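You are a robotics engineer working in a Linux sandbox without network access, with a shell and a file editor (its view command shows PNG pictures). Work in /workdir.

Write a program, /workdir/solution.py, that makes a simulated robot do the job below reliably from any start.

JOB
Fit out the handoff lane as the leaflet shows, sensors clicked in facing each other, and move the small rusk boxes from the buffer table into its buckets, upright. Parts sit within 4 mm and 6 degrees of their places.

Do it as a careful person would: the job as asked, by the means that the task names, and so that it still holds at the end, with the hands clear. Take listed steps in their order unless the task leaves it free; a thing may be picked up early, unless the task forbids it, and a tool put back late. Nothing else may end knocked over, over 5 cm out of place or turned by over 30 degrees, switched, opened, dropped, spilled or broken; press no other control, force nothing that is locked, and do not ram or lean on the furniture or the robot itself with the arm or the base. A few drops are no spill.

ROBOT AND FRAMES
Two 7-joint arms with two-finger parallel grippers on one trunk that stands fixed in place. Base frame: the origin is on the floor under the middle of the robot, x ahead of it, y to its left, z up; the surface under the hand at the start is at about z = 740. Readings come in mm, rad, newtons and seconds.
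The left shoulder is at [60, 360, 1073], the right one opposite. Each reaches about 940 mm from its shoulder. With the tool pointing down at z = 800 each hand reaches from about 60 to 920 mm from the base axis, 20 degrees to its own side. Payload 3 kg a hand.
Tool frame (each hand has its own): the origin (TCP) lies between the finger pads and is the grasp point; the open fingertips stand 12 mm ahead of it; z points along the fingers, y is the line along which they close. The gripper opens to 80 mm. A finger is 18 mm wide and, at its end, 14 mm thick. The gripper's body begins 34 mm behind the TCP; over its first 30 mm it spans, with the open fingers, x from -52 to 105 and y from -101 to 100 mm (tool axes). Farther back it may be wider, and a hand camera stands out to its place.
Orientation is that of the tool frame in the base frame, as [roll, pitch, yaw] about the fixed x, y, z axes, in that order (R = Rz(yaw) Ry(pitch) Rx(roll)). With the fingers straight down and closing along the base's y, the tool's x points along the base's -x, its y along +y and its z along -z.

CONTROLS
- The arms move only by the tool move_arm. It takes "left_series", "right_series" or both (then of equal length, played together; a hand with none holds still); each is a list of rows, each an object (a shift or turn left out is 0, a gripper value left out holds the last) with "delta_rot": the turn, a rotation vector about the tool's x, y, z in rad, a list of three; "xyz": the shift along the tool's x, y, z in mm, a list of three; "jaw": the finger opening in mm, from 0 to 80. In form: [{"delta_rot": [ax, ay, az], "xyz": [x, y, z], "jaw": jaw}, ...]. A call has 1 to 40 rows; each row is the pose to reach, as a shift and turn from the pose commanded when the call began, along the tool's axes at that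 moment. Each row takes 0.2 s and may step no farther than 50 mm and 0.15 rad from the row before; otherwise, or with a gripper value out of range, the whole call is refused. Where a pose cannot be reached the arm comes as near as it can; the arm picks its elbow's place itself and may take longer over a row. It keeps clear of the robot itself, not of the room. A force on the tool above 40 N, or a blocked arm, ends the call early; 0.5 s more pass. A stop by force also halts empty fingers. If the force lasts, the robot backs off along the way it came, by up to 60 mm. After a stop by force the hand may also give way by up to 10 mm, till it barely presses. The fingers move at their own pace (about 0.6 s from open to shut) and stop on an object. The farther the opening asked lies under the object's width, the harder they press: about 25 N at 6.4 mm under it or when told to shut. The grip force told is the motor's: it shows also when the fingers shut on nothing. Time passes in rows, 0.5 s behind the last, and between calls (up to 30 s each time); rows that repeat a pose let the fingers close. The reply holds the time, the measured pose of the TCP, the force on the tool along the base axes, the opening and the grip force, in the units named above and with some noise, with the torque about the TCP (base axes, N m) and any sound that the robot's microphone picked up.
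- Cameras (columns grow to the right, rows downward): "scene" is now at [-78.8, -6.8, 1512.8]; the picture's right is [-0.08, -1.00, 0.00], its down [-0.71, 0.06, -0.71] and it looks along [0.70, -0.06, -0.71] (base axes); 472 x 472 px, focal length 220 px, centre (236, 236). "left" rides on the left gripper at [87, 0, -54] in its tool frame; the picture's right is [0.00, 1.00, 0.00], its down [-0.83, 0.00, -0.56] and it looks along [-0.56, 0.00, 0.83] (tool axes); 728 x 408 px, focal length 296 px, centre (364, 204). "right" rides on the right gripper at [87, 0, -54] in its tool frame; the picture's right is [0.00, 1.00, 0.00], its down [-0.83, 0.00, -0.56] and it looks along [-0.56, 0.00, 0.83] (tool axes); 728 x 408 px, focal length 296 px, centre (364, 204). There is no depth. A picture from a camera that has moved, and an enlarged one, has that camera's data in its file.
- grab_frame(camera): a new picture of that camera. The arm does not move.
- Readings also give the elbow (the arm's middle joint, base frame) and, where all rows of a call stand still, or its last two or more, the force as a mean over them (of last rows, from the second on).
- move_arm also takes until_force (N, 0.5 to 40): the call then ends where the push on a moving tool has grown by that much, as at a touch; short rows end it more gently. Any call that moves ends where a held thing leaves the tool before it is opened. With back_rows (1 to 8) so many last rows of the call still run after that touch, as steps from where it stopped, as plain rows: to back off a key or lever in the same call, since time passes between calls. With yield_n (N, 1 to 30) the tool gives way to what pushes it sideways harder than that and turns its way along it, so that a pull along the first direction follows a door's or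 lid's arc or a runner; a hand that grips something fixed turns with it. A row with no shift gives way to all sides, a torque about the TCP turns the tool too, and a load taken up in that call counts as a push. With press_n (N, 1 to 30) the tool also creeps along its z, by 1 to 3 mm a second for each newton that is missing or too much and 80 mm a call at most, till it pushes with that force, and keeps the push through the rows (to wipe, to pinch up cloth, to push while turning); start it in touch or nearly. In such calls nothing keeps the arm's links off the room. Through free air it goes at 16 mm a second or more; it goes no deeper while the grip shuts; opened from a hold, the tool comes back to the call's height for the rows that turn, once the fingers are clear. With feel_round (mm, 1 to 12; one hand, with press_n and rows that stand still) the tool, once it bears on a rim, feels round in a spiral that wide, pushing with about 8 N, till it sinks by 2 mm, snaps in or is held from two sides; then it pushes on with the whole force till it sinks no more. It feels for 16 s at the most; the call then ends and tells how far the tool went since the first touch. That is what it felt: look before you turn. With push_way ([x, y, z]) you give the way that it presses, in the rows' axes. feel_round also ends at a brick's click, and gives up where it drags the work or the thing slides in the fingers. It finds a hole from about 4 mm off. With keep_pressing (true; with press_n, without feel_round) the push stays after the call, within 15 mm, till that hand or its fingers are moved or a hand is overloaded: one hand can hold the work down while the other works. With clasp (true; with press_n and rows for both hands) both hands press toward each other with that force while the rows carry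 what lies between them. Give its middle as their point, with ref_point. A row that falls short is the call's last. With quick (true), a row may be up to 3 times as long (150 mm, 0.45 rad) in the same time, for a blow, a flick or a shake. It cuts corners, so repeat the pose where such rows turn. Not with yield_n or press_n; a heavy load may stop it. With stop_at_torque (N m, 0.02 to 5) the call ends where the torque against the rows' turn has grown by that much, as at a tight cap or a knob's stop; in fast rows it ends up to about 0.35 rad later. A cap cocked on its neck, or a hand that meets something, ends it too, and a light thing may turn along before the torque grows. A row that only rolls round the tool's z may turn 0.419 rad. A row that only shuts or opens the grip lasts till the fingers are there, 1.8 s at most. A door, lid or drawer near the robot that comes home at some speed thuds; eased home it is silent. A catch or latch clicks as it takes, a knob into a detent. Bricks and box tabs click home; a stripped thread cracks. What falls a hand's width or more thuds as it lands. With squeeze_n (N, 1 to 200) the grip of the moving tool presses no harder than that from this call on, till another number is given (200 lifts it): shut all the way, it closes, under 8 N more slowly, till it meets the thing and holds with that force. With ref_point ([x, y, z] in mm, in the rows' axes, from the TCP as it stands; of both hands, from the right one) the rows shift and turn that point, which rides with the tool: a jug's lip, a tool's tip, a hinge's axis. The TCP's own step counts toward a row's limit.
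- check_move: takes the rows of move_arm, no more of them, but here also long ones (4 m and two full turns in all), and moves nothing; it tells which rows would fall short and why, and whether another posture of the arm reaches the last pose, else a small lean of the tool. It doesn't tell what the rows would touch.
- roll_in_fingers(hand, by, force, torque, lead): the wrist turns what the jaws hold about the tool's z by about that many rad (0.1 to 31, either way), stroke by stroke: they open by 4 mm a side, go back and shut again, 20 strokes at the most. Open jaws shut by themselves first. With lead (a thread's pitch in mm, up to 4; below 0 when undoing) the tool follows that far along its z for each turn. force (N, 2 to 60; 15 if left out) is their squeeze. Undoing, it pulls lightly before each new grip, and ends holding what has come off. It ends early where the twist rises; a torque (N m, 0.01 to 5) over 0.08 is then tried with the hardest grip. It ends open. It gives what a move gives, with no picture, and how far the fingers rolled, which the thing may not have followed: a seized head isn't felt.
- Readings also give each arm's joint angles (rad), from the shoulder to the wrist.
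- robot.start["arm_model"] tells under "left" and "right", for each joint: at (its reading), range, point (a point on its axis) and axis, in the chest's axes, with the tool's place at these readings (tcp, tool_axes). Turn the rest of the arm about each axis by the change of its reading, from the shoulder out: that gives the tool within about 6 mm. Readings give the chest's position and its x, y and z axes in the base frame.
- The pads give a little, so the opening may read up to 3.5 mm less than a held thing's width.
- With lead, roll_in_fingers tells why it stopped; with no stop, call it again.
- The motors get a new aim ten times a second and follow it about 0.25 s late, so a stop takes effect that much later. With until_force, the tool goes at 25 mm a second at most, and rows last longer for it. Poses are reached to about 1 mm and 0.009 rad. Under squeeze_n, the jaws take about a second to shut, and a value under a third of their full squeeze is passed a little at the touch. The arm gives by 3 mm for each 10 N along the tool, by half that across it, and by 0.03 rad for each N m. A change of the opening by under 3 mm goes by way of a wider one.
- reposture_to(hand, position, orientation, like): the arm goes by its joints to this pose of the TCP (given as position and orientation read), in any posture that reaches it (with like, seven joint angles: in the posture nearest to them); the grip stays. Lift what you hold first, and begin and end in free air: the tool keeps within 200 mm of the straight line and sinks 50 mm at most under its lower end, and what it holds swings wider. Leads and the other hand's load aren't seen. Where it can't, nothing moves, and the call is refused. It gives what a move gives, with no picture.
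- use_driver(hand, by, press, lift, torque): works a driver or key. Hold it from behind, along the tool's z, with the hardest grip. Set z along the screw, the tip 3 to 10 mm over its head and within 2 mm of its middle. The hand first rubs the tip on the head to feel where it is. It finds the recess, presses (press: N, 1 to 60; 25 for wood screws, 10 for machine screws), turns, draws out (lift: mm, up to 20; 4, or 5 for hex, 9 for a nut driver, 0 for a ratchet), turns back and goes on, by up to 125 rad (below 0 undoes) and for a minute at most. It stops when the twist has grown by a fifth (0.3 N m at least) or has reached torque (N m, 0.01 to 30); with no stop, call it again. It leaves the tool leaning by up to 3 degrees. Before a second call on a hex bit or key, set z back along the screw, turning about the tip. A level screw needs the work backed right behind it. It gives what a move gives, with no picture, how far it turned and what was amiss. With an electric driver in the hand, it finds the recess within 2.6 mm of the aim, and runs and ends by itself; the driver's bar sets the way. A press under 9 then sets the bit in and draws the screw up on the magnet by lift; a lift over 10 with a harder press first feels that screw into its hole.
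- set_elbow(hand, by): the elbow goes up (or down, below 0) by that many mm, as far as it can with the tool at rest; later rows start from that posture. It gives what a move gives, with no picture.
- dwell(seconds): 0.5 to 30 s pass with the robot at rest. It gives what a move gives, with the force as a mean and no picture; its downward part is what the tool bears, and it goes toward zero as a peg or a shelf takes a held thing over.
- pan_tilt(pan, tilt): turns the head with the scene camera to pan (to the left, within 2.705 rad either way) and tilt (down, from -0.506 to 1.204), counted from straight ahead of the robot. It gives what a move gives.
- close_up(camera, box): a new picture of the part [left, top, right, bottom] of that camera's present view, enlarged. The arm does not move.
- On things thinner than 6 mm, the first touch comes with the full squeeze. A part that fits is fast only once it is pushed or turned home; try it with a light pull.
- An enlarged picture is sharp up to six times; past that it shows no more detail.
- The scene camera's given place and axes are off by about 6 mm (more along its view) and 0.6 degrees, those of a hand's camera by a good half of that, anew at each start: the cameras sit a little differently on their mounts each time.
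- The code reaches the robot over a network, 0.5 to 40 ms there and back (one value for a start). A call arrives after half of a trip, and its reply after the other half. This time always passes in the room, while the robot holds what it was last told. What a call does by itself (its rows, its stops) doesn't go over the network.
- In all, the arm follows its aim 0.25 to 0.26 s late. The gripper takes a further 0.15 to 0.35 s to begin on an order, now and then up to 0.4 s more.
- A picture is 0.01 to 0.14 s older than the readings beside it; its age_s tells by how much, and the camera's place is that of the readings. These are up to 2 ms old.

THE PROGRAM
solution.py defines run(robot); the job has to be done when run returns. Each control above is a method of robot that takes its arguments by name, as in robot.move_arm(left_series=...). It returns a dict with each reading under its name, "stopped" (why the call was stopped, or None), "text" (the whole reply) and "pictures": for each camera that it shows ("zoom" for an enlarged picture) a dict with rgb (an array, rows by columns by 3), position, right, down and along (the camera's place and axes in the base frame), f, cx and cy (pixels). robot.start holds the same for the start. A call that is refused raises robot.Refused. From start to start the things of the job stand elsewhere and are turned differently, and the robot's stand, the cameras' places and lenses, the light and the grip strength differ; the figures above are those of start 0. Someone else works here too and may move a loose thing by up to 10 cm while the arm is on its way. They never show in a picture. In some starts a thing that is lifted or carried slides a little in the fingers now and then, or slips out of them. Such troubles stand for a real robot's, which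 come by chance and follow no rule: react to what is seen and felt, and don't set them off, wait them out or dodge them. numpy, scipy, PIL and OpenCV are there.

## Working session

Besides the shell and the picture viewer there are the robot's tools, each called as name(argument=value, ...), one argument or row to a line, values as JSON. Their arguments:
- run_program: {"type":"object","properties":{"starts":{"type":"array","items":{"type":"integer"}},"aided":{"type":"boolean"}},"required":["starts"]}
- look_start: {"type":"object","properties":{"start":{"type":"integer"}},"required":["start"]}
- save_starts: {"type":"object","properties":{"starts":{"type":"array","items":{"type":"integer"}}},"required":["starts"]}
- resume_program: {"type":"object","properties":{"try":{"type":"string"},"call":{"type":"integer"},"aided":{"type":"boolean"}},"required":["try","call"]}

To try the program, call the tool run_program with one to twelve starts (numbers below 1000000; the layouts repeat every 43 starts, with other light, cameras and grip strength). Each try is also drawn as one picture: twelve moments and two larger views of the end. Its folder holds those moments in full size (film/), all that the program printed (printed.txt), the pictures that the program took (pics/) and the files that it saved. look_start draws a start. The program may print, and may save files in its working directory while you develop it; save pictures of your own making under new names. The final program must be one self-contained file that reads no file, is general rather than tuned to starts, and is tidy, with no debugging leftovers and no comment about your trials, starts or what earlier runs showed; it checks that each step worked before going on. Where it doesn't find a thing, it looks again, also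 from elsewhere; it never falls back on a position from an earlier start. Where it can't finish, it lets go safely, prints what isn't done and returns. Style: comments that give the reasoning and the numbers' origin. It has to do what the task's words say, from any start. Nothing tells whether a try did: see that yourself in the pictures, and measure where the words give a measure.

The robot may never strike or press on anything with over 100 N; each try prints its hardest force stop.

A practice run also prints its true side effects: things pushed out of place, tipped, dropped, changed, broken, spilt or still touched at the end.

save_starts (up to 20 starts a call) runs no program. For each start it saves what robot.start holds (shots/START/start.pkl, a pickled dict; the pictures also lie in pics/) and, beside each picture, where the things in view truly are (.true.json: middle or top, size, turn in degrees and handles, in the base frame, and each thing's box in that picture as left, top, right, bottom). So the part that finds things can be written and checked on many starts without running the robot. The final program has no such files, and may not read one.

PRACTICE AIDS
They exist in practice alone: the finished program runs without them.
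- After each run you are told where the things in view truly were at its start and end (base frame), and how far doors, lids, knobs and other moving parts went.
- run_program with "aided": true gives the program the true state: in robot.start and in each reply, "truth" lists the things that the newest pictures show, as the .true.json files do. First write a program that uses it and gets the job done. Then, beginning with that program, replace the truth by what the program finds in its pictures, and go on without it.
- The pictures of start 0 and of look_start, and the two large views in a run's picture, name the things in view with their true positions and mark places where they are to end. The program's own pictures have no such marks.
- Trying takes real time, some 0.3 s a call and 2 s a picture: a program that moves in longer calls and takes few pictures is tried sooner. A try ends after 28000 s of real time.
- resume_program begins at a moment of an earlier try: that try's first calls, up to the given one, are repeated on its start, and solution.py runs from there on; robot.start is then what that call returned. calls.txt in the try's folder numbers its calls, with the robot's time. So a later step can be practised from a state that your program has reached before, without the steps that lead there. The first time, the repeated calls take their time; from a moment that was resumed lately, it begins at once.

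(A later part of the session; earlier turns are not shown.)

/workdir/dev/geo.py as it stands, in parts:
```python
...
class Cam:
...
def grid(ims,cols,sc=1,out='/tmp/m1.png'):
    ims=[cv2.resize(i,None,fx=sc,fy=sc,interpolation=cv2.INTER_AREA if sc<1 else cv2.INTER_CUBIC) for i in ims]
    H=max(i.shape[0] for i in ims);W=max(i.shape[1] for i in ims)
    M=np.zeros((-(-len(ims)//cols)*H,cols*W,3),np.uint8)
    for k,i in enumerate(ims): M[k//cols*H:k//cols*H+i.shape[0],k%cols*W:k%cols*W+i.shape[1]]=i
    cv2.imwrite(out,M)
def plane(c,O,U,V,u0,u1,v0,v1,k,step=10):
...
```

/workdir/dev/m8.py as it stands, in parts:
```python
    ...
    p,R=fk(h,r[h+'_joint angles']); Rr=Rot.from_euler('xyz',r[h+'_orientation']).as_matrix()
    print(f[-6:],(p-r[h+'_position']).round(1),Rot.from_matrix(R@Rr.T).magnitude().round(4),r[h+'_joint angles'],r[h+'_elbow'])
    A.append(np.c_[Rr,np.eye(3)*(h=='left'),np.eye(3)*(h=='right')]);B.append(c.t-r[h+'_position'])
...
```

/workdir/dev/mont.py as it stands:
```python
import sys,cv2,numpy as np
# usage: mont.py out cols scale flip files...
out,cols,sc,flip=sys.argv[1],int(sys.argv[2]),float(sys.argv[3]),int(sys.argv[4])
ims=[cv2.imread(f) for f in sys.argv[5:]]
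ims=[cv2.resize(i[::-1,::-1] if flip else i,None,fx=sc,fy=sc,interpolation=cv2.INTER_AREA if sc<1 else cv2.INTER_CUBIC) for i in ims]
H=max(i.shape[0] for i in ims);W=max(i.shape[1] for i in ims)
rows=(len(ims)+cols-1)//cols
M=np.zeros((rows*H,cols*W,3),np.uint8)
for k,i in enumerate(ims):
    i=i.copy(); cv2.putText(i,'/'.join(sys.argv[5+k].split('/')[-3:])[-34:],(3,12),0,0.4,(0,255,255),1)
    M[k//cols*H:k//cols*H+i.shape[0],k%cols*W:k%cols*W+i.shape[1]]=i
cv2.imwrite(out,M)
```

View /workdir/start0/pics/000_scene.png

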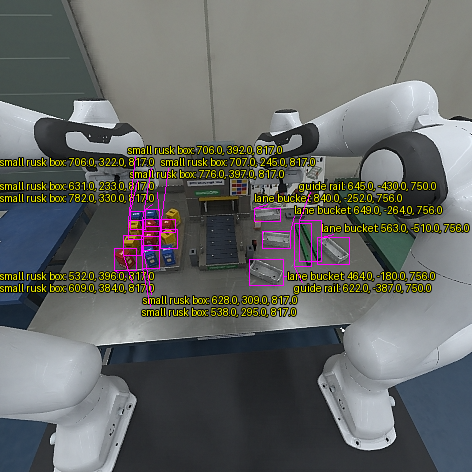

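```bash
cd /workdir; sed -i 's/Rot.from_matrix(R@Rr.T).magnitude().round(4)/round(Rot.from_matrix(R@Rr.T).magnitude(),4)/; /^import matplotlib/d' dev/m8.py; python dev/m8.py; cat dev/m6.py; for r in 003 004 005 006 007; do echo $r; ls runs/${r}_start0/*.png | xargs -n1 basename | tr '\n' ' '; echo; done; python -c "
import pickle
s=pickle.load(open('shots/0/start.pkl','rb'))
print(s.keys()); print(s['arm_model']); print(s['text'])"
```

```text
l0.pkl [ 0.   0.5 -0.4] 0.0007 [0.358, 0.583, 0.227, 1.529, -0.08, 1.126, 0.588] [277.8, 257.2, 1292.6]
l1.pkl [ 0.4  1.2 -0.5] 0.0023 [0.745, 0.463, -0.145, 1.744, 0.188, 0.894, 2.073] [224.1, 223.8, 1320.6]
l2.pkl [-0.2 -0.9  0.7] 0.0013 [0.293, 0.354, 0.241, 1.894, -0.202, 0.965, -0.925] [231.4, 289.0, 1340.6]
l3.pkl [0.3 0.  0.3] 0.002 [0.133, 0.414, -0.052, 1.581, 0.047, 1.443, 0.066] [261.0, 338.1, 1326.9]
l4.pkl [ 0.4 -0.4  0.5] 0.0022 [0.168, -0.049, -0.04, 2.485, -0.031, 0.607, 0.15] [127.8, 350.3, 1391.9]
l5.pkl [ 0.1 -0.6  0. ] 0.0019 [0.021, 0.187, -0.099, 1.974, -0.101, 0.979, -1.588] [201.1, 364.5, 1369.8]
l6.pkl [-0.1 -0.  -0. ] 0.0013 [0.569, 0.206, 0.175, 1.993, -0.417, 0.723, 1.021] [174.8, 271.5, 1368.1]
l7.pkl [-0.2 -0.6 -0.2] 0.0019 [0.131, 0.284, 0.119, 1.761, 0.164, 0.85, -0.653] [222.5, 330.3, 1352.8]
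r0.pkl [-0.1 -0.1  0.5] 0.0013 [0.028, 0.609, -0.072, 1.478, 0.03, 1.353, -0.049] [306.6, -355.7, 1285.5]
r1.pkl [ 0.2 -0.1  0.2] 0.0006 [0.293, 0.241, -0.223, 2.07, 0.209, 0.84, 1.504] [212.9, -335.8, 1360.2]
v0.pkl [-0.1  0.3  0.6] 0.0019 [0.389, 0.466, 0.222, 1.724, 0.014, 1.127, 0.586] [249.9, -264.6, 1316.8]
v1.pkl [-0.5  0.5 -1.1] 0.0032 [0.382, 1.009, 0.197, 0.829, 0.028, 1.66, 0.515] [343.3, -230.3, 1172.0]
v2.pkl [-0.3  0.4 -0.1] 0.0014 [0.084, 0.332, 0.375, 2.002, -0.272, 0.895, -0.951] [232.1, -314.8, 1348.6]
v3.pkl [ 0.1  0.1 -0.1] 0.0004 [0.426, 0.635, 0.323, 1.518, -0.534, 1.37, -0.644] [277.6, -233.8, 1278.6]
v4.pkl [-0.1 -0.5  0.1] 0.0015 [0.649, 0.452, -0.059, 1.81, 0.148, 0.831, 2.07] [230.0, -236.2, 1322.3]
v5.pkl [-0.6  0.2 -0.5] 0.0021 [0.351, 0.122, 0.145, 2.335, -0.037, 0.588, 0.023] [171.1, -306.6, 1375.4]
v6.pkl [ 0.2 -0.  -0.1] 0.0017 [0.166, 0.37, 0.178, 1.962, -0.363, 0.831, -1.417] [242.7, -312.2, 1336.1]
e0.pkl [-0.1  0.5 -0.1] 0.001 [-1.487, -0.304, 2.128, 2.016, 2.878, -0.572, -3.377] [116.9, -218.7, 1361.9]
e1.pkl [-0.2  0.5  0.4] 0.0014 [-2.436, -0.199, 2.834, 1.967, 2.878, -0.536, -3.533] [185.1, -292.1, 1365.3]
e2.pkl [-0.3  0.2 -0.1] 0.001 [-2.461, -0.199, 2.84, 1.967, 2.878, -0.536, -3.553] [184.3, -292.5, 1368.2]
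e3.pkl [ 0.2 -0.4  0.1] 0.0008 [-2.454, -0.23, 2.822, 1.943, 2.871, -0.539, -3.51] [191.3, -286.7, 1362.2]
e4.pkl [-0.1 -1.4 -0.7] 0.0037 [-2.463, -0.243, 2.82, 1.955, 2.876, -0.524, -3.491] [192.8, -285.7, 1359.4]
h0.pkl [ 0.7 -0.   0.4] 0.0013 [0.293, -0.192, 0.237, 2.478, 0.059, 0.85, 0.485] [70.9, -337.9, 1400.2]
h1.pkl [ 0.5 -0.1  0.4] 0.002 [0.433, -0.187, 0.098, 2.477, 0.024, 0.853, -1.058] [74.8, -345.4, 1397.2]
h2.pkl [ 0.5 -0.1  0.3] 0.002 [0.433, -0.187, 0.098, 2.477, 0.024, 0.853, -1.058] [74.8, -345.4, 1397.2]
h3.pkl [ 0.5 -0.1  0.3] 0.002 [0.433, -0.187, 0.098, 2.477, 0.024, 0.853, -1.058] [74.8, -345.4, 1397.2]
h4.pkl [ 0.2 -0.7  0.1] 0.0021 [0.572, -0.037, -0.459, 2.62, 1.571, 1.349, -2.574] [129.6, -358.1, 1391.4]
h5.pkl [0.7 0.  0.2] 0.0031 [-0.833, -0.398, 1.531, 2.314, 2.876, -0.333, -2.112] [42.8, -214.5, 1365.4]
h6.pkl [0.6 0.4 0.1] 0.0019 [-1.196, -0.311, 1.876, 2.162, 2.878, -0.567, -1.751] [91.4, -217.1, 1366.6]
h7.pkl [ 0.6 -0.1  0.1] 0.0015 [-1.21, -0.307, 1.888, 2.159, 2.876, -0.572, -0.501] [91.1, -220.8, 1366.8]
[ 86.68  -0.   -53.56  -0.06  -0.51   1.13  -0.68   1.19  -0.76] 0.1541205800157477
import sys,glob; sys.path.insert(0,'dev')
from geo import *
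np.set_printoptions(suppress=True,precision=2,linewidth=200)
corr=np.load('/tmp/corr1.npy')
def C(n,d=6):
    c=Cam('runs/%03d_start0/'%d+n+'.pkl'); c.t0=c.t0-[-0.7,1.2,-1.1]; c.set(corr); return c
L=np.array([664.7,0.3,0])
k=1/0.72
def T(*a):
    P,e=tri([C(n) for n,_,_,_,_ in a],[np.array([(u-524*i)*k,(v-294*j)*k]) for n,u,v,i,j in a]); print(P.round(1),e); return P
if __name__=='__main__':
  print('eye mark')
  T(('v1eye',240,113,0,0),('v2eye',794,229,1,0),('v4eye',1289,166,2,0),('v5eye',294,503,0,1),('v6eye',779,524,1,1))
  T(('v1eye',283,218,0,0),('v2eye',686,257,1,0),('v4eye',1361,153,2,0),('v5eye',289,584,0,1),('v6eye',686,509,1,1))
  T(('v1eye',285,119,0,0),('v2eye',786,274,1,0),('v4eye',1291,147,2,0),('v5eye',329,525,0,1),('v6eye',757,551,1,1))
  print('ref plate')
  T(('v1ref',1190,376,2,1),('v2ref',312,710,0,2),('v5ref',1264,736,2,2))
  T(('v1ref',1340,379,2,1),('v5ref',1394,775,2,2))
  T(('v1ref',1443,306,2,1),('v5ref',1443,669,2,2))
  T(('v2ref',446,708,0,2),('v5ref',1329,631,2,2))
  # leaflet plane by SIFT
  s=cv2.SIFT_create(); pts=[]
  cs=[C('a0',4),C('a1',4),C('a1',3),C('a0',3),C('e1',7),C('e3',7),C('v7',5),C('v8',5),C('e0',7),C('v6',5),C('v8z',5)]
  F=[s.detectAndCompute(cv2.resize(cv2.cvtColor(c.rgb,cv2.COLOR_RGB2GRAY),None,fx=2,fy=2),None) for c in cs]
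  for i in range(len(cs)):
    for j in range(i):
      if np.linalg.norm(cs[i].t-cs[j].t)<60: continue
      for m,n in cv2.BFMatcher().knnMatch(F[i][1],F[j][1],k=2):
        if m.distance<0.75*n.distance:
          P,e=tri([cs[i],cs[j]],[(np.array(F[i][0][m.queryIdx].pt)-0.5)/2,(np.array(F[j][0][m.trainIdx].pt)-0.5)/2])
          if max(e)<0.8: pts.append(P-L)
  pts=np.array(pts)
  q=pts[(pts[:,1]<-170)&(pts[:,1]>-600)&(pts[:,0]>190)&(pts[:,0]<420)&(pts[:,2]>760)]
  r=least_squares(lambda x:x[0]+x[1]*(q[:,2]-740)+x[2]*(q[:,1]+350)-q[:,0],[210,.5,0],loss='cauchy'); print('leaflet',len(q),r.x.round(4).tolist(),np.median(abs(r.fun)))
  q=pts[(abs(pts[:,1])<150)&(pts[:,0]>140)&(pts[:,0]<200)&(pts[:,2]>900)]
  print(q[np.argsort(q[:,1])][::3])
  a=np.arctan(r.x[1])
  grid([plane(c,L+[r.x[0],0,740],[0,-1,0],[np.sin(a),0,np.cos(a)],120,600,-10,330,1.7,20) for c in (cs[0],cs[2])]+[plane(c,L+[0,0,755],[0,-1,0],[1,0,0],250,500,100,280,3.2,10) for c in (C('a1z',3),C('r0'))],2,1,'/tmp/m1.png')
003
a0.png a0_r.png a1.png a1_r.png a1z.png a1z_r.png a2.png a2_r.png a3.png a3_r.png a3z.png a3z_r.png a4.png a4_r.png a5.png a5_r.png a6.png a7.png film.png 
004
a0.png a1.png b0.png b1.png b2.png c0.png c1.png c2.png d0.png d1.png d2.png film.png z0.png z1.png z2.png z3.png z4.png z5.png 
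005
film.png s0.png s1.png v0.png v0z.png v1.png v1z.png v2.png v2z.png v3.png v3z.png v4.png v4z.png v5.png v5z.png v6.png v6z.png v7.png v7z.png v8.png v8z.png 
006
film.png l0.png l0z.png l1.png l1z.png l2.png l2z.png l3.png l3z.png l4.png l4z.png l5.png l5z.png l6.png l6z.png l7.png l7z.png r0.png r1.png v0.png v0pl.png v0pr.png v0sl.png v0sr.png v0st.png v1.png v1bk.png v1eye.png v1ql.png v1qr.png v1ref.png v1sl.png v1sr.png v1st.png v2.png v2eye.png v2pl.png v2pr.png v2qr.png v2ref.png v2sl.png v2sr.png v2st.png v3.png v3pl.png v3ql.png v3st.png v4.png v4bk.png v4eye.png v4pr.png v4qr.png v4ref.png v4sr.png v4st.png v5.png v5bk.png v5eye.png v5pl.png v5pr.png v5ql.png v5qr.png v5ref.png v5sl.png v5sr.png v6.png v6eye.png v6pr.png v6sr.png 
007
e0.png e0z.png e1.png e1z.png e2.png e3.png e3y.png e3z.png e4.png e4y.png e4z.png film.png g0.png g0z.png g1.png g1z.png g2.png g2z.png g3.png g3z.png g4.png g4z.png g5.png g5z.png g6.png g6z.png g7.png g7z.png h0.png h1.png h2.png h3.png h4.png h5.png h6.png h7.png 
dict_keys(['stopped', 'text', 'time', 'left_position', 'left_orientation', 'left_contact_force', 'left_moment', 'left_grip_width', 'left_grasp_force', 'left_joint angles', 'left_elbow', 'right_position', 'right_orientation', 'right_contact_force', 'right_moment', 'right_grip_width', 'right_grasp_force', 'right_joint angles', 'right_elbow', 'chest position', 'chest axes', 'head pan, tilt', 'pictures', 'arm_model'])
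{'left': {'at': [0.08221, -0.15376, 0.05899, 2.17608, 0.01012, 1.11911, 0.13648], 'range': [[-2.86234, 2.86234], [-1.72788, 1.72788], [-2.86234, 2.86234], [0.10472, 3.03687], [-2.86234, 2.86234], [-0.57596, 3.12414], [-3.64774, 2.07694]], 'point': [[60.0, 360.0, 0.0], [60.0, 360.0, 0.0], [11.7, 364.0, 312.3], [92.5, 352.4, 324.9], [470.3, 299.9, 231.5], [470.3, 299.9, 231.5], [557.5, 287.9, 124.5]], 'axis': [[0.0, 0.0, -1.0], [0.0821, 0.9966, 0.0], [0.1527, -0.0126, -0.9882], [0.14, 0.9901, 0.009], [-0.8914, 0.1221, 0.4365], [0.1357, 0.9908, 0.0], [0.0001, 0.0, 1.0]], 'slides': [False, False, False, False, False, False, False], 'tcp': [557.5, 287.9, 24.5], 'tool_axes': [[-1.0, -0.0005, 0.0001], [-0.0005, 1.0, 0.0], [-0.0001, 0.0, -1.0]]}, 'right': {'at': [0.14818, 0.23056, 0.08221, 1.86628, -0.02164, 1.04545, 0.23859], 'range': [[-2.86234, 2.86234], [-1.72788, 1.72788], [-2.86234, 2.86234], [0.10472, 3.03687], [-2.86234, 2.86234], [-0.57596, 3.12414], [-3.64774, 2.07694]], 'point': [[60.0, -360.0, 0.0], [60.0, -360.0, 0.0], [131.4, -349.3, 307.6], [209.6, -330.8, 288.8], [573.0, -244.1, 167.6], [573.0, -244.1, 167.6], [658.5, -223.3, 60.6]], 'axis': [[0.0, 0.0, 1.0], [-0.1476, 0.9891, 0.0], [0.2261, 0.0337, 0.9735], [-0.2261, 0.9739, 0.0188], [0.8406, 0.2048, -0.5015], [-0.2367, 0.9716, 0.0], [0.0, 0.0, -1.0]], 'slides': [False, False, False, False, False, False, False], 'tcp': [658.5, -223.3, -39.4], 'tool_axes': [[-1.0, -0.0004, 0.0], [-0.0004, 1.0, 0.0], [0.0, 0.0, -1.0]]}}
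time: 0.0
left_position: [557.3, 287.9, 1097.4]
left_orientation: [-3.141, 0.0, 3.142]
left_contact_force: [0.7, 0.7, 0.2]
left_moment: [-0.02, 0.0, 0.0]
left_grip_width: 80.0
left_grasp_force: 0.1
left_joint angles: [0.082, -0.154, 0.059, 2.176, 0.01, 1.119, 0.136]
left_elbow: [91.9, 351.1, 1397.6]
right_position: [658.5, -223.2, 1033.6]
right_orientation: [-3.142, 0.0, -3.141]
right_contact_force: [0.4, 0.1, 0.1]
right_moment: [0.01, 0.02, -0.02]
right_grip_width: 80.2
right_grasp_force: 0.2
right_joint angles: [0.148, 0.23, 0.082, 1.866, -0.021, 1.045, 0.239]
right_elbow: [210.0, -329.3, 1359.7]
chest position: [-0.1, -0.0, 1072.8]
chest axes: [[1.0, 0.0004, 0.0], [-0.0004, 1.0, 0.0], [0.0, 0.0, 1.0]]
head pan, tilt: [-0.08, 0.785]
```

View /tmp/m1.png

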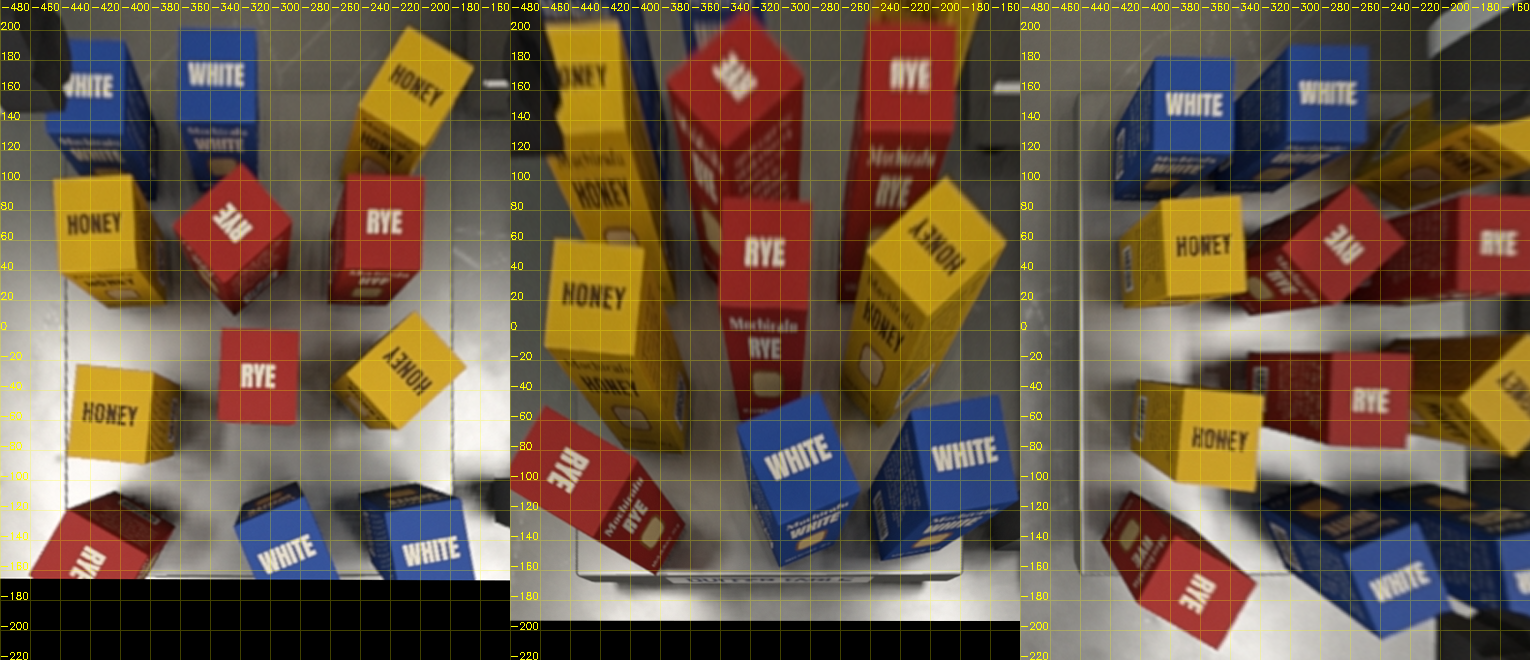

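```bash
cd /workdir; python dev/mont.py /tmp/m2.png 2 1 0 runs/004_start0/a0.png runs/004_start0/a1.png runs/004_start0/z0.png runs/004_start0/z1.png runs/006_start0/v0.png runs/006_start0/v1.png
```

```text
(no output)
```

View /tmp/m2.png

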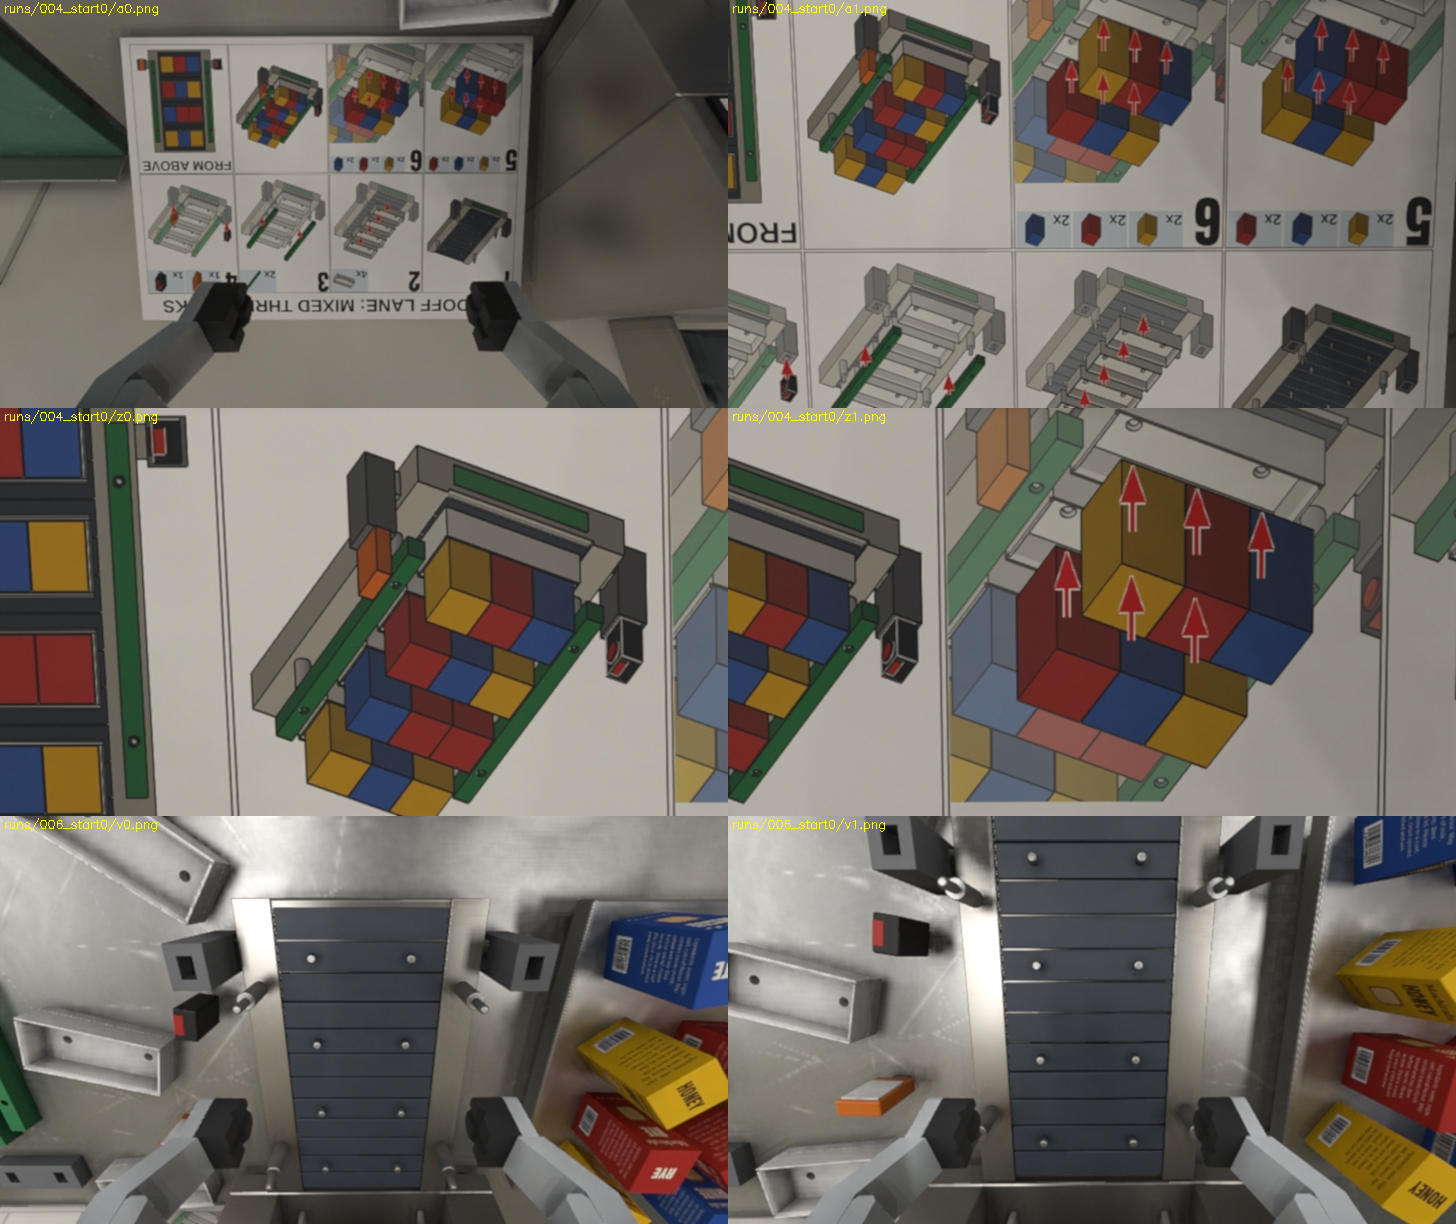

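```bash
mkdir -p /workdir/src; cd /workdir; cat > src/a_geometry.py <<'EOF'
"""Fits out the handoff lane as its leaflet shows and fills the buckets with rusk boxes.

The program finds the lane, calibrates both hand cameras on it, reads the leaflet and
maps the loose parts. Then it fills the places one by one in the leaflet's order: it plans
a grip that is free at both ends, looks at the part just before taking it, measures it
in the fingers, sets it down under a force guard and checks it in a picture.

Lengths are in mm and angles in rad. Poses are 4 x 4 matrices (or stacks of them) in the
lane frame: its origin is on the floor under the middle of the belt's studs, x points to
the machine, y to the left and z up.
"""
import itertools

import cv2
import numpy as np
from numpy.linalg import inv, norm
from scipy.spatial.transform import Rotation

# --------------------------------------------------------------------------- geometry

X, Y, Z = np.eye(3)
CORNERS = np.array(list(itertools.product((-1.0, 1.0), repeat=3)))


def pose(position=(0, 0, 0), turn=(0, 0, 0)):
    """The pose with this position and rotation vector; either may be a stack."""
    position, turn = np.broadcast_arrays(np.array(position, float), np.array(turn, float))
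    poses = np.zeros(position.shape[:-1] + (4, 4))
    matrices = Rotation.from_rotvec(turn.reshape(-1, 3).copy()).as_matrix()
    poses[..., :3, :3] = matrices.reshape(position.shape + (3,))
    poses[..., :3, 3] = position
    poses[..., 3, 3] = 1
    return poses


def turn_of(poses):
    """The rotation vector of a pose, or those of a stack."""
    return Rotation.from_matrix(poses[..., :3, :3].copy()).as_rotvec()


def apply(frame, points):
    return np.asarray(points, float) @ frame[:3, :3].T + frame[:3, 3]


def unit(vectors):
    return vectors / np.maximum(norm(vectors, axis=-1, keepdims=True), 1e-9)


def dot(a, b):
    return np.sum(a * b, axis=-1)


def wrapped(angle, middle=0.0):
    return (angle - middle + np.pi) % (2 * np.pi) - np.pi + middle


def ramp(value, zero, one):
    """Rises from 0 at `zero` to 1 at `one`; these may come in either order."""
    return np.clip((value - zero) / (one - zero), 0, 1)


class Solids:
    """A set of cuboids, given by their poses and half sizes."""

    def __init__(self, poses, halves):
        self.poses = np.reshape(poses, (-1, 4, 4))
        self.halves = np.reshape(halves, (-1, 3))

    @classmethod
    def spanning(cls, *spans):
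        """Cuboids along the axes, each as (x from, to, y from, to, z from, to)."""
        spans = np.array(spans, float).reshape(-1, 3, 2)
        return cls(pose(spans.mean(2)), np.ptp(spans, axis=2) / 2)

    def __add__(self, other):
        return Solids(np.vstack([self.poses, other.poses]), np.vstack([self.halves, other.halves]))

    def moved(self, frames):
        """A copy of the set at each of these poses."""
        frames = np.reshape(frames, (-1, 1, 4, 4))
        return Solids(frames @ self.poses, np.tile(self.halves, (len(frames), 1)))

    def corners(self):
        local = CORNERS * self.halves[:, None]
        return local @ self.poses[:, :3, :3].swapaxes(1, 2) + self.poses[:, None, :3, 3]

    def bounds(self):
        reach = dot(abs(self.poses[:, :3, :3]), self.halves[:, None])
        return self.poses[:, :3, 3] - reach, self.poses[:, :3, 3] + reach

    def gaps(self, other, far):
        """Each cuboid's distance from the other set, up to `far`; overlaps count below 0.

        It is the widest gap along the 15 separating axes, so it never overstates.
        """
        (low, high), (other_low, other_high) = self.bounds(), other.bounds()
        near = np.ones((len(low), len(other_low)), bool)
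        for k in range(3):
            near &= low[:, k, None] < other_high[:, k] + far
            near &= high[:, k, None] > other_low[:, k] - far
        i, j = np.nonzero(near)
        back = self.poses[i, :3, :3].swapaxes(1, 2)
        theirs = (back @ other.poses[j, :3, :3]).swapaxes(1, 2)
        offset = back @ (other.poses[j, :3, 3] - self.poses[i, :3, 3])[..., None]
        ours = np.broadcast_to(np.eye(3), theirs.shape)
        crossed = np.cross(ours[:, :, None], theirs[:, None]).reshape(-1, 9, 3)
        crossed[dot(crossed, crossed) < 1e-6] = X
        axes = np.concatenate([ours, theirs, unit(crossed)], axis=1)
        apart = (abs(axes @ offset) - abs(axes) @ self.halves[i, :, None]
                 - abs(axes @ theirs.swapaxes(1, 2)) @ other.halves[j, :, None])
        gaps = np.full(len(low), float(far))
        np.minimum.at(gaps, i, apart.max(axis=(1, 2)))
        return gaps

    def gaps_at(self, frames, other, far=25):
        """The whole set's distance from the other one at each of these poses."""
        gaps = self.moved(frames).gaps(other, far)
        return gaps.reshape(np.shape(frames)[:-2] + (len(self.poses),)).min(-1)

    def hide(self, eye, points, grow=0.0):
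        """Which points the cuboids, grown by so much all round, hide from the eye."""
        axes = self.poses[:, :3, :3]
        start = (eye - self.poses[:, None, :3, 3]) @ axes
        rays = (points - eye) @ axes + 1e-9
        halves = self.halves[:, None] + grow
        first, second = (-halves - start) / rays, (halves - start) / rays
        enter, leave = np.minimum(first, second).max(2), np.maximum(first, second).min(2)
        return ((enter < leave) & (enter < 1) & (leave > 0)).any(0)


NOTHING = Solids(np.zeros((0, 4, 4)), np.zeros((0, 3)))
EOF
python - <<'EOF'
import json
d=json.load(open('/workdir/shots/4/pics/000_scene.true.json'))
print(json.dumps(d)[:1200])
EOF
ls shots/4 shots/4/pics; cat runs/007_start0/calls.txt | head -8; cat runs/007_start0/pics/$(ls runs/007_start0/pics | grep json | head -5 | tail -1)
python dev/mont.py /tmp/m2.png 4 0.8 0 shots/{0,1,2,3,4,5,6,7,8,9,10,11}/pics/000_scene.png
```

```text
{"time_s": 0.0, "things": [{"name": "lane bucket", "centre": [483.0, -256.0, 756.0], "size": [130.0, 57.0, 33.0], "yaw": 35.0, "tilt": 0, "foot_top_z": [740.0, 773.0], "box": [281, 268, 315, 300]}, {"name": "lane bucket", "centre": [781.0, -555.0, 756.0], "size": [130.0, 57.0, 33.0], "yaw": 177.0, "tilt": 0, "foot_top_z": [740.0, 773.0], "box": [336, 225, 357, 247]}, {"name": "lane bucket", "centre": [704.0, -194.0, 756.0], "size": [130.0, 57.0, 33.0], "yaw": -23.0, "tilt": 0, "foot_top_z": [740.0, 773.0], "box": [267, 233, 286, 258]}, {"name": "lane bucket", "centre": [884.0, -256.0, 756.0], "size": [130.0, 57.0, 33.0], "yaw": -68.0, "tilt": 0, "foot_top_z": [740.0, 773.0], "box": [270, 214, 297, 230]}, {"name": "guide rail", "centre": [495.0, -366.0, 750.0], "size": [16.0, 260.0, 20.0], "yaw": -98.0, "tilt": 0, "foot_top_z": [740.0, 760.0], "box":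 [317, 257, 331, 312]}, {"name": "guide rail", "centre": [695.0, -430.0, 750.0], "size": [16.0, 260.0, 20.0], "yaw": -89.0, "tilt": 0, "foot_top_z": [740.0, 760.0], "box": [316, 229, 336, 271]}, {"name": "small rusk box", "centre": [819.0, 322.0, 817.0], "size": [40.0, 48.0, 75.0], "yaw": 101.0, "tilt": 0, "foot_top_z": [780.0, 855.0], "
shots/4:
pics
start.pkl

shots/4/pics:
000_left.json
000_left.png
000_left.true.json
000_right.json
000_right.png
000_right.true.json
000_scene.json
000_scene.png
000_scene.true.json
1 1.6 s move_arm
2 4.5 s move_arm
3 6.5 s move_arm
4 8.0 s move_arm
5 8.1 s grab_frame
6 8.1 s close_up
7 8.2 s grab_frame
8 12.0 s move_arm
{"position": [450.3, 299.2, 1081.5], "right": [1.0, 0.0014, -0.0029], "down": [0.0031, -0.126, 0.992], "along": [0.0011, -0.992, -0.126], "f": 893.3, "cx": 367.0, "cy": 199.5, "age_s": 0.048}
```

View /tmp/m2.png

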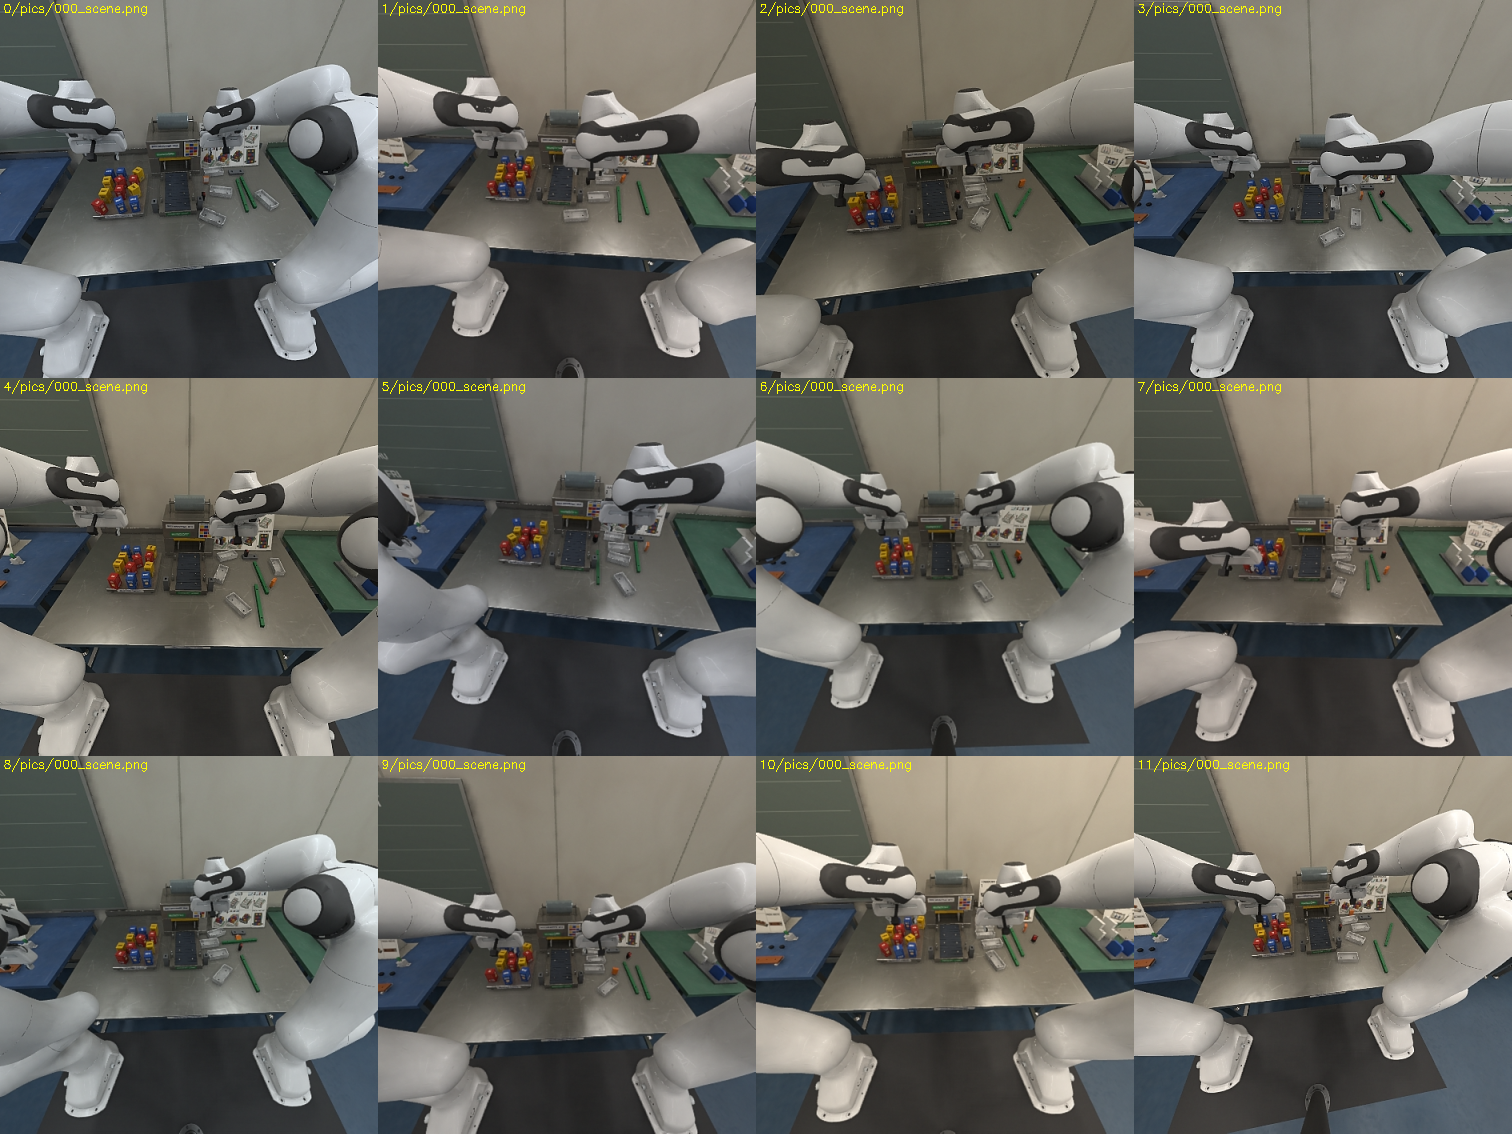

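```bash
cd /workdir; cat > /tmp/t.py <<'EOF'
import sys; sys.path.insert(0,'dev')
from geo import *
import json
LC=[(665,0),(645,85),(670,-45),(665,55),(705,5),(730,45),(655,0),(770,100),(667,-15),(672,10),(712,-80),(680,-110)]
ims=[]
for i in range(12):
    s=pickle.load(open(f'shots/{i}/start.pkl','rb'))
    print(i,s['left_position'],s['left_joint angles'],s['right_position'],s['right_joint angles'],s['chest position'],s['head pan, tilt'],s['left_orientation'],s['right_orientation'])
    if i in(0,3,4,7,10,11):
        ims.append(plane(Cam(s['pictures']['scene']),[*LC[i],740],[0,-1,0],[1,0,0],-900,900,-600,500,0.42,100))
grid(ims,2)
EOF
python /tmp/t.py
```

```text
0 [557.3, 287.9, 1097.4] [0.082, -0.154, 0.059, 2.176, 0.01, 1.119, 0.136] [658.5, -223.2, 1033.6] [0.148, 0.23, 0.082, 1.866, -0.021, 1.045, 0.239] [-0.1, -0.0, 1072.8] [-0.08, 0.785] [-3.141, 0.0, 3.142] [-3.142, 0.0, -3.141]
1 [487.7, 316.6, 1101.6] [0.044, -0.382, 0.052, 2.391, 0.021, 1.133, 0.084] [408.6, -40.8, 1086.9] [0.567, -0.239, 0.164, 2.29, 0.044, 1.087, 0.707] [0.1, -0.1, 1073.0] [0.061, 0.833] [-3.141, 0.0, -3.142] [-3.141, 0.0, 3.142]
2 [447.8, 255.3, 1044.6] [0.117, -0.419, 0.143, 2.571, 0.07, 0.986, 0.209] [489.8, -157.4, 1097.3] [0.298, -0.239, 0.133, 2.264, 0.035, 1.115, 0.412] [0.1, 0.1, 1073.1] [-0.129, 0.728] [3.141, 0.0, -3.141] [-3.141, 0.0, 3.141]
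3 [541.3, 382.0, 1079.3] [-0.037, -0.201, -0.009, 2.276, -0.002, 1.068, -0.044] [406.2, -61.0, 1107.3] [0.562, -0.302, 0.138, 2.299, 0.045, 1.141, 0.675] [-0.1, -0.0, 1073.0] [-0.023, 0.716] [3.142, 0.0, 3.141] [-3.141, 0.0, 3.142]
4 [589.5, 352.2, 1106.8] [0.023, -0.079, -0.007, 2.068, 0.0, 1.152, 0.016] [595.8, -185.1, 1065.7] [0.234, 0.052, 0.084, 2.018, -0.005, 1.072, 0.318] [0.1, -0.1, 1073.0] [0.005, 0.744] [-3.141, 0.0, 3.142] [-3.142, 0.0, 3.141]
5 [302.9, 702.3, 1020.0] [-0.963, -0.321, 0.009, 2.557, 0.003, 0.906, -0.956] [498.2, -149.1, 1092.8] [0.33, -0.201, 0.113, 2.238, 0.024, 1.103, 0.428] [0.1, -0.1, 1072.8] [0.105, 0.852] [3.142, 0.0, -3.142] [-3.141, 0.0, -3.141]
6 [595.4, 274.2, 1038.6] [0.113, 0.017, 0.045, 2.135, -0.002, 0.99, 0.159] [628.8, -200.4, 1029.2] [0.19, 0.168, 0.087, 1.965, -0.017, 1.009, 0.286] [0.1, -0.1, 1072.8] [-0.024, 0.848] [-3.141, 0.0, 3.141] [-3.141, 0.0, -3.142]
7 [405.6, 358.1, 1046.5] [0.026, -0.614, -0.021, 2.721, -0.014, 1.033, 0.017] [537.8, -131.3, 1092.0] [0.361, -0.07, 0.084, 2.096, 0.007, 1.115, 0.442] [-0.1, 0.1, 1073.0] [0.012, 0.757] [-3.142, 0.0, 3.141] [-3.142, 0.0, -3.142]
8 [333.4, 678.6, 1022.3] [-0.869, -0.325, 0.009, 2.553, 0.003, 0.913, -0.864] [636.1, -134.1, 1041.6] [0.286, 0.237, 0.096, 1.834, -0.026, 1.07, 0.391] [0.1, 0.0, 1073.1] [-0.045, 0.773] [-3.141, 0.0, -3.141] [3.141, 0.0, -3.142]
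9 [510.5, 272.0, 1042.6] [0.105, -0.232, 0.087, 2.405, 0.024, 0.967, 0.175] [510.2, -175.9, 1026.5] [0.284, -0.129, 0.101, 2.34, 0.016, 0.93, 0.375] [0.0, 0.0, 1072.9] [-0.038, 0.66] [-3.142, 0.0, 3.141] [3.142, 0.0, 3.141]
10 [491.9, 165.2, 1102.7] [0.276, -0.246, 0.14, 2.257, 0.037, 1.129, 0.394] [498.3, -244.5, 1038.7] [0.129, -0.246, 0.124, 2.428, 0.037, 0.958, 0.229] [-0.0, 0.0, 1072.9] [-0.037, 0.787] [-3.141, 0.0, 3.142] [-3.142, 0.0, 3.142]
11 [524.9, 177.7, 1047.5] [0.278, -0.117, 0.094, 2.269, 0.014, 0.99, 0.365] [617.7, -254.4, 1043.0] [0.105, 0.086, 0.086, 2.037, -0.009, 1.019, 0.192] [0.0, -0.1, 1072.7] [-0.147, 0.841] [-3.141, 0.0, -3.142] [3.141, 0.0, 3.141]
```

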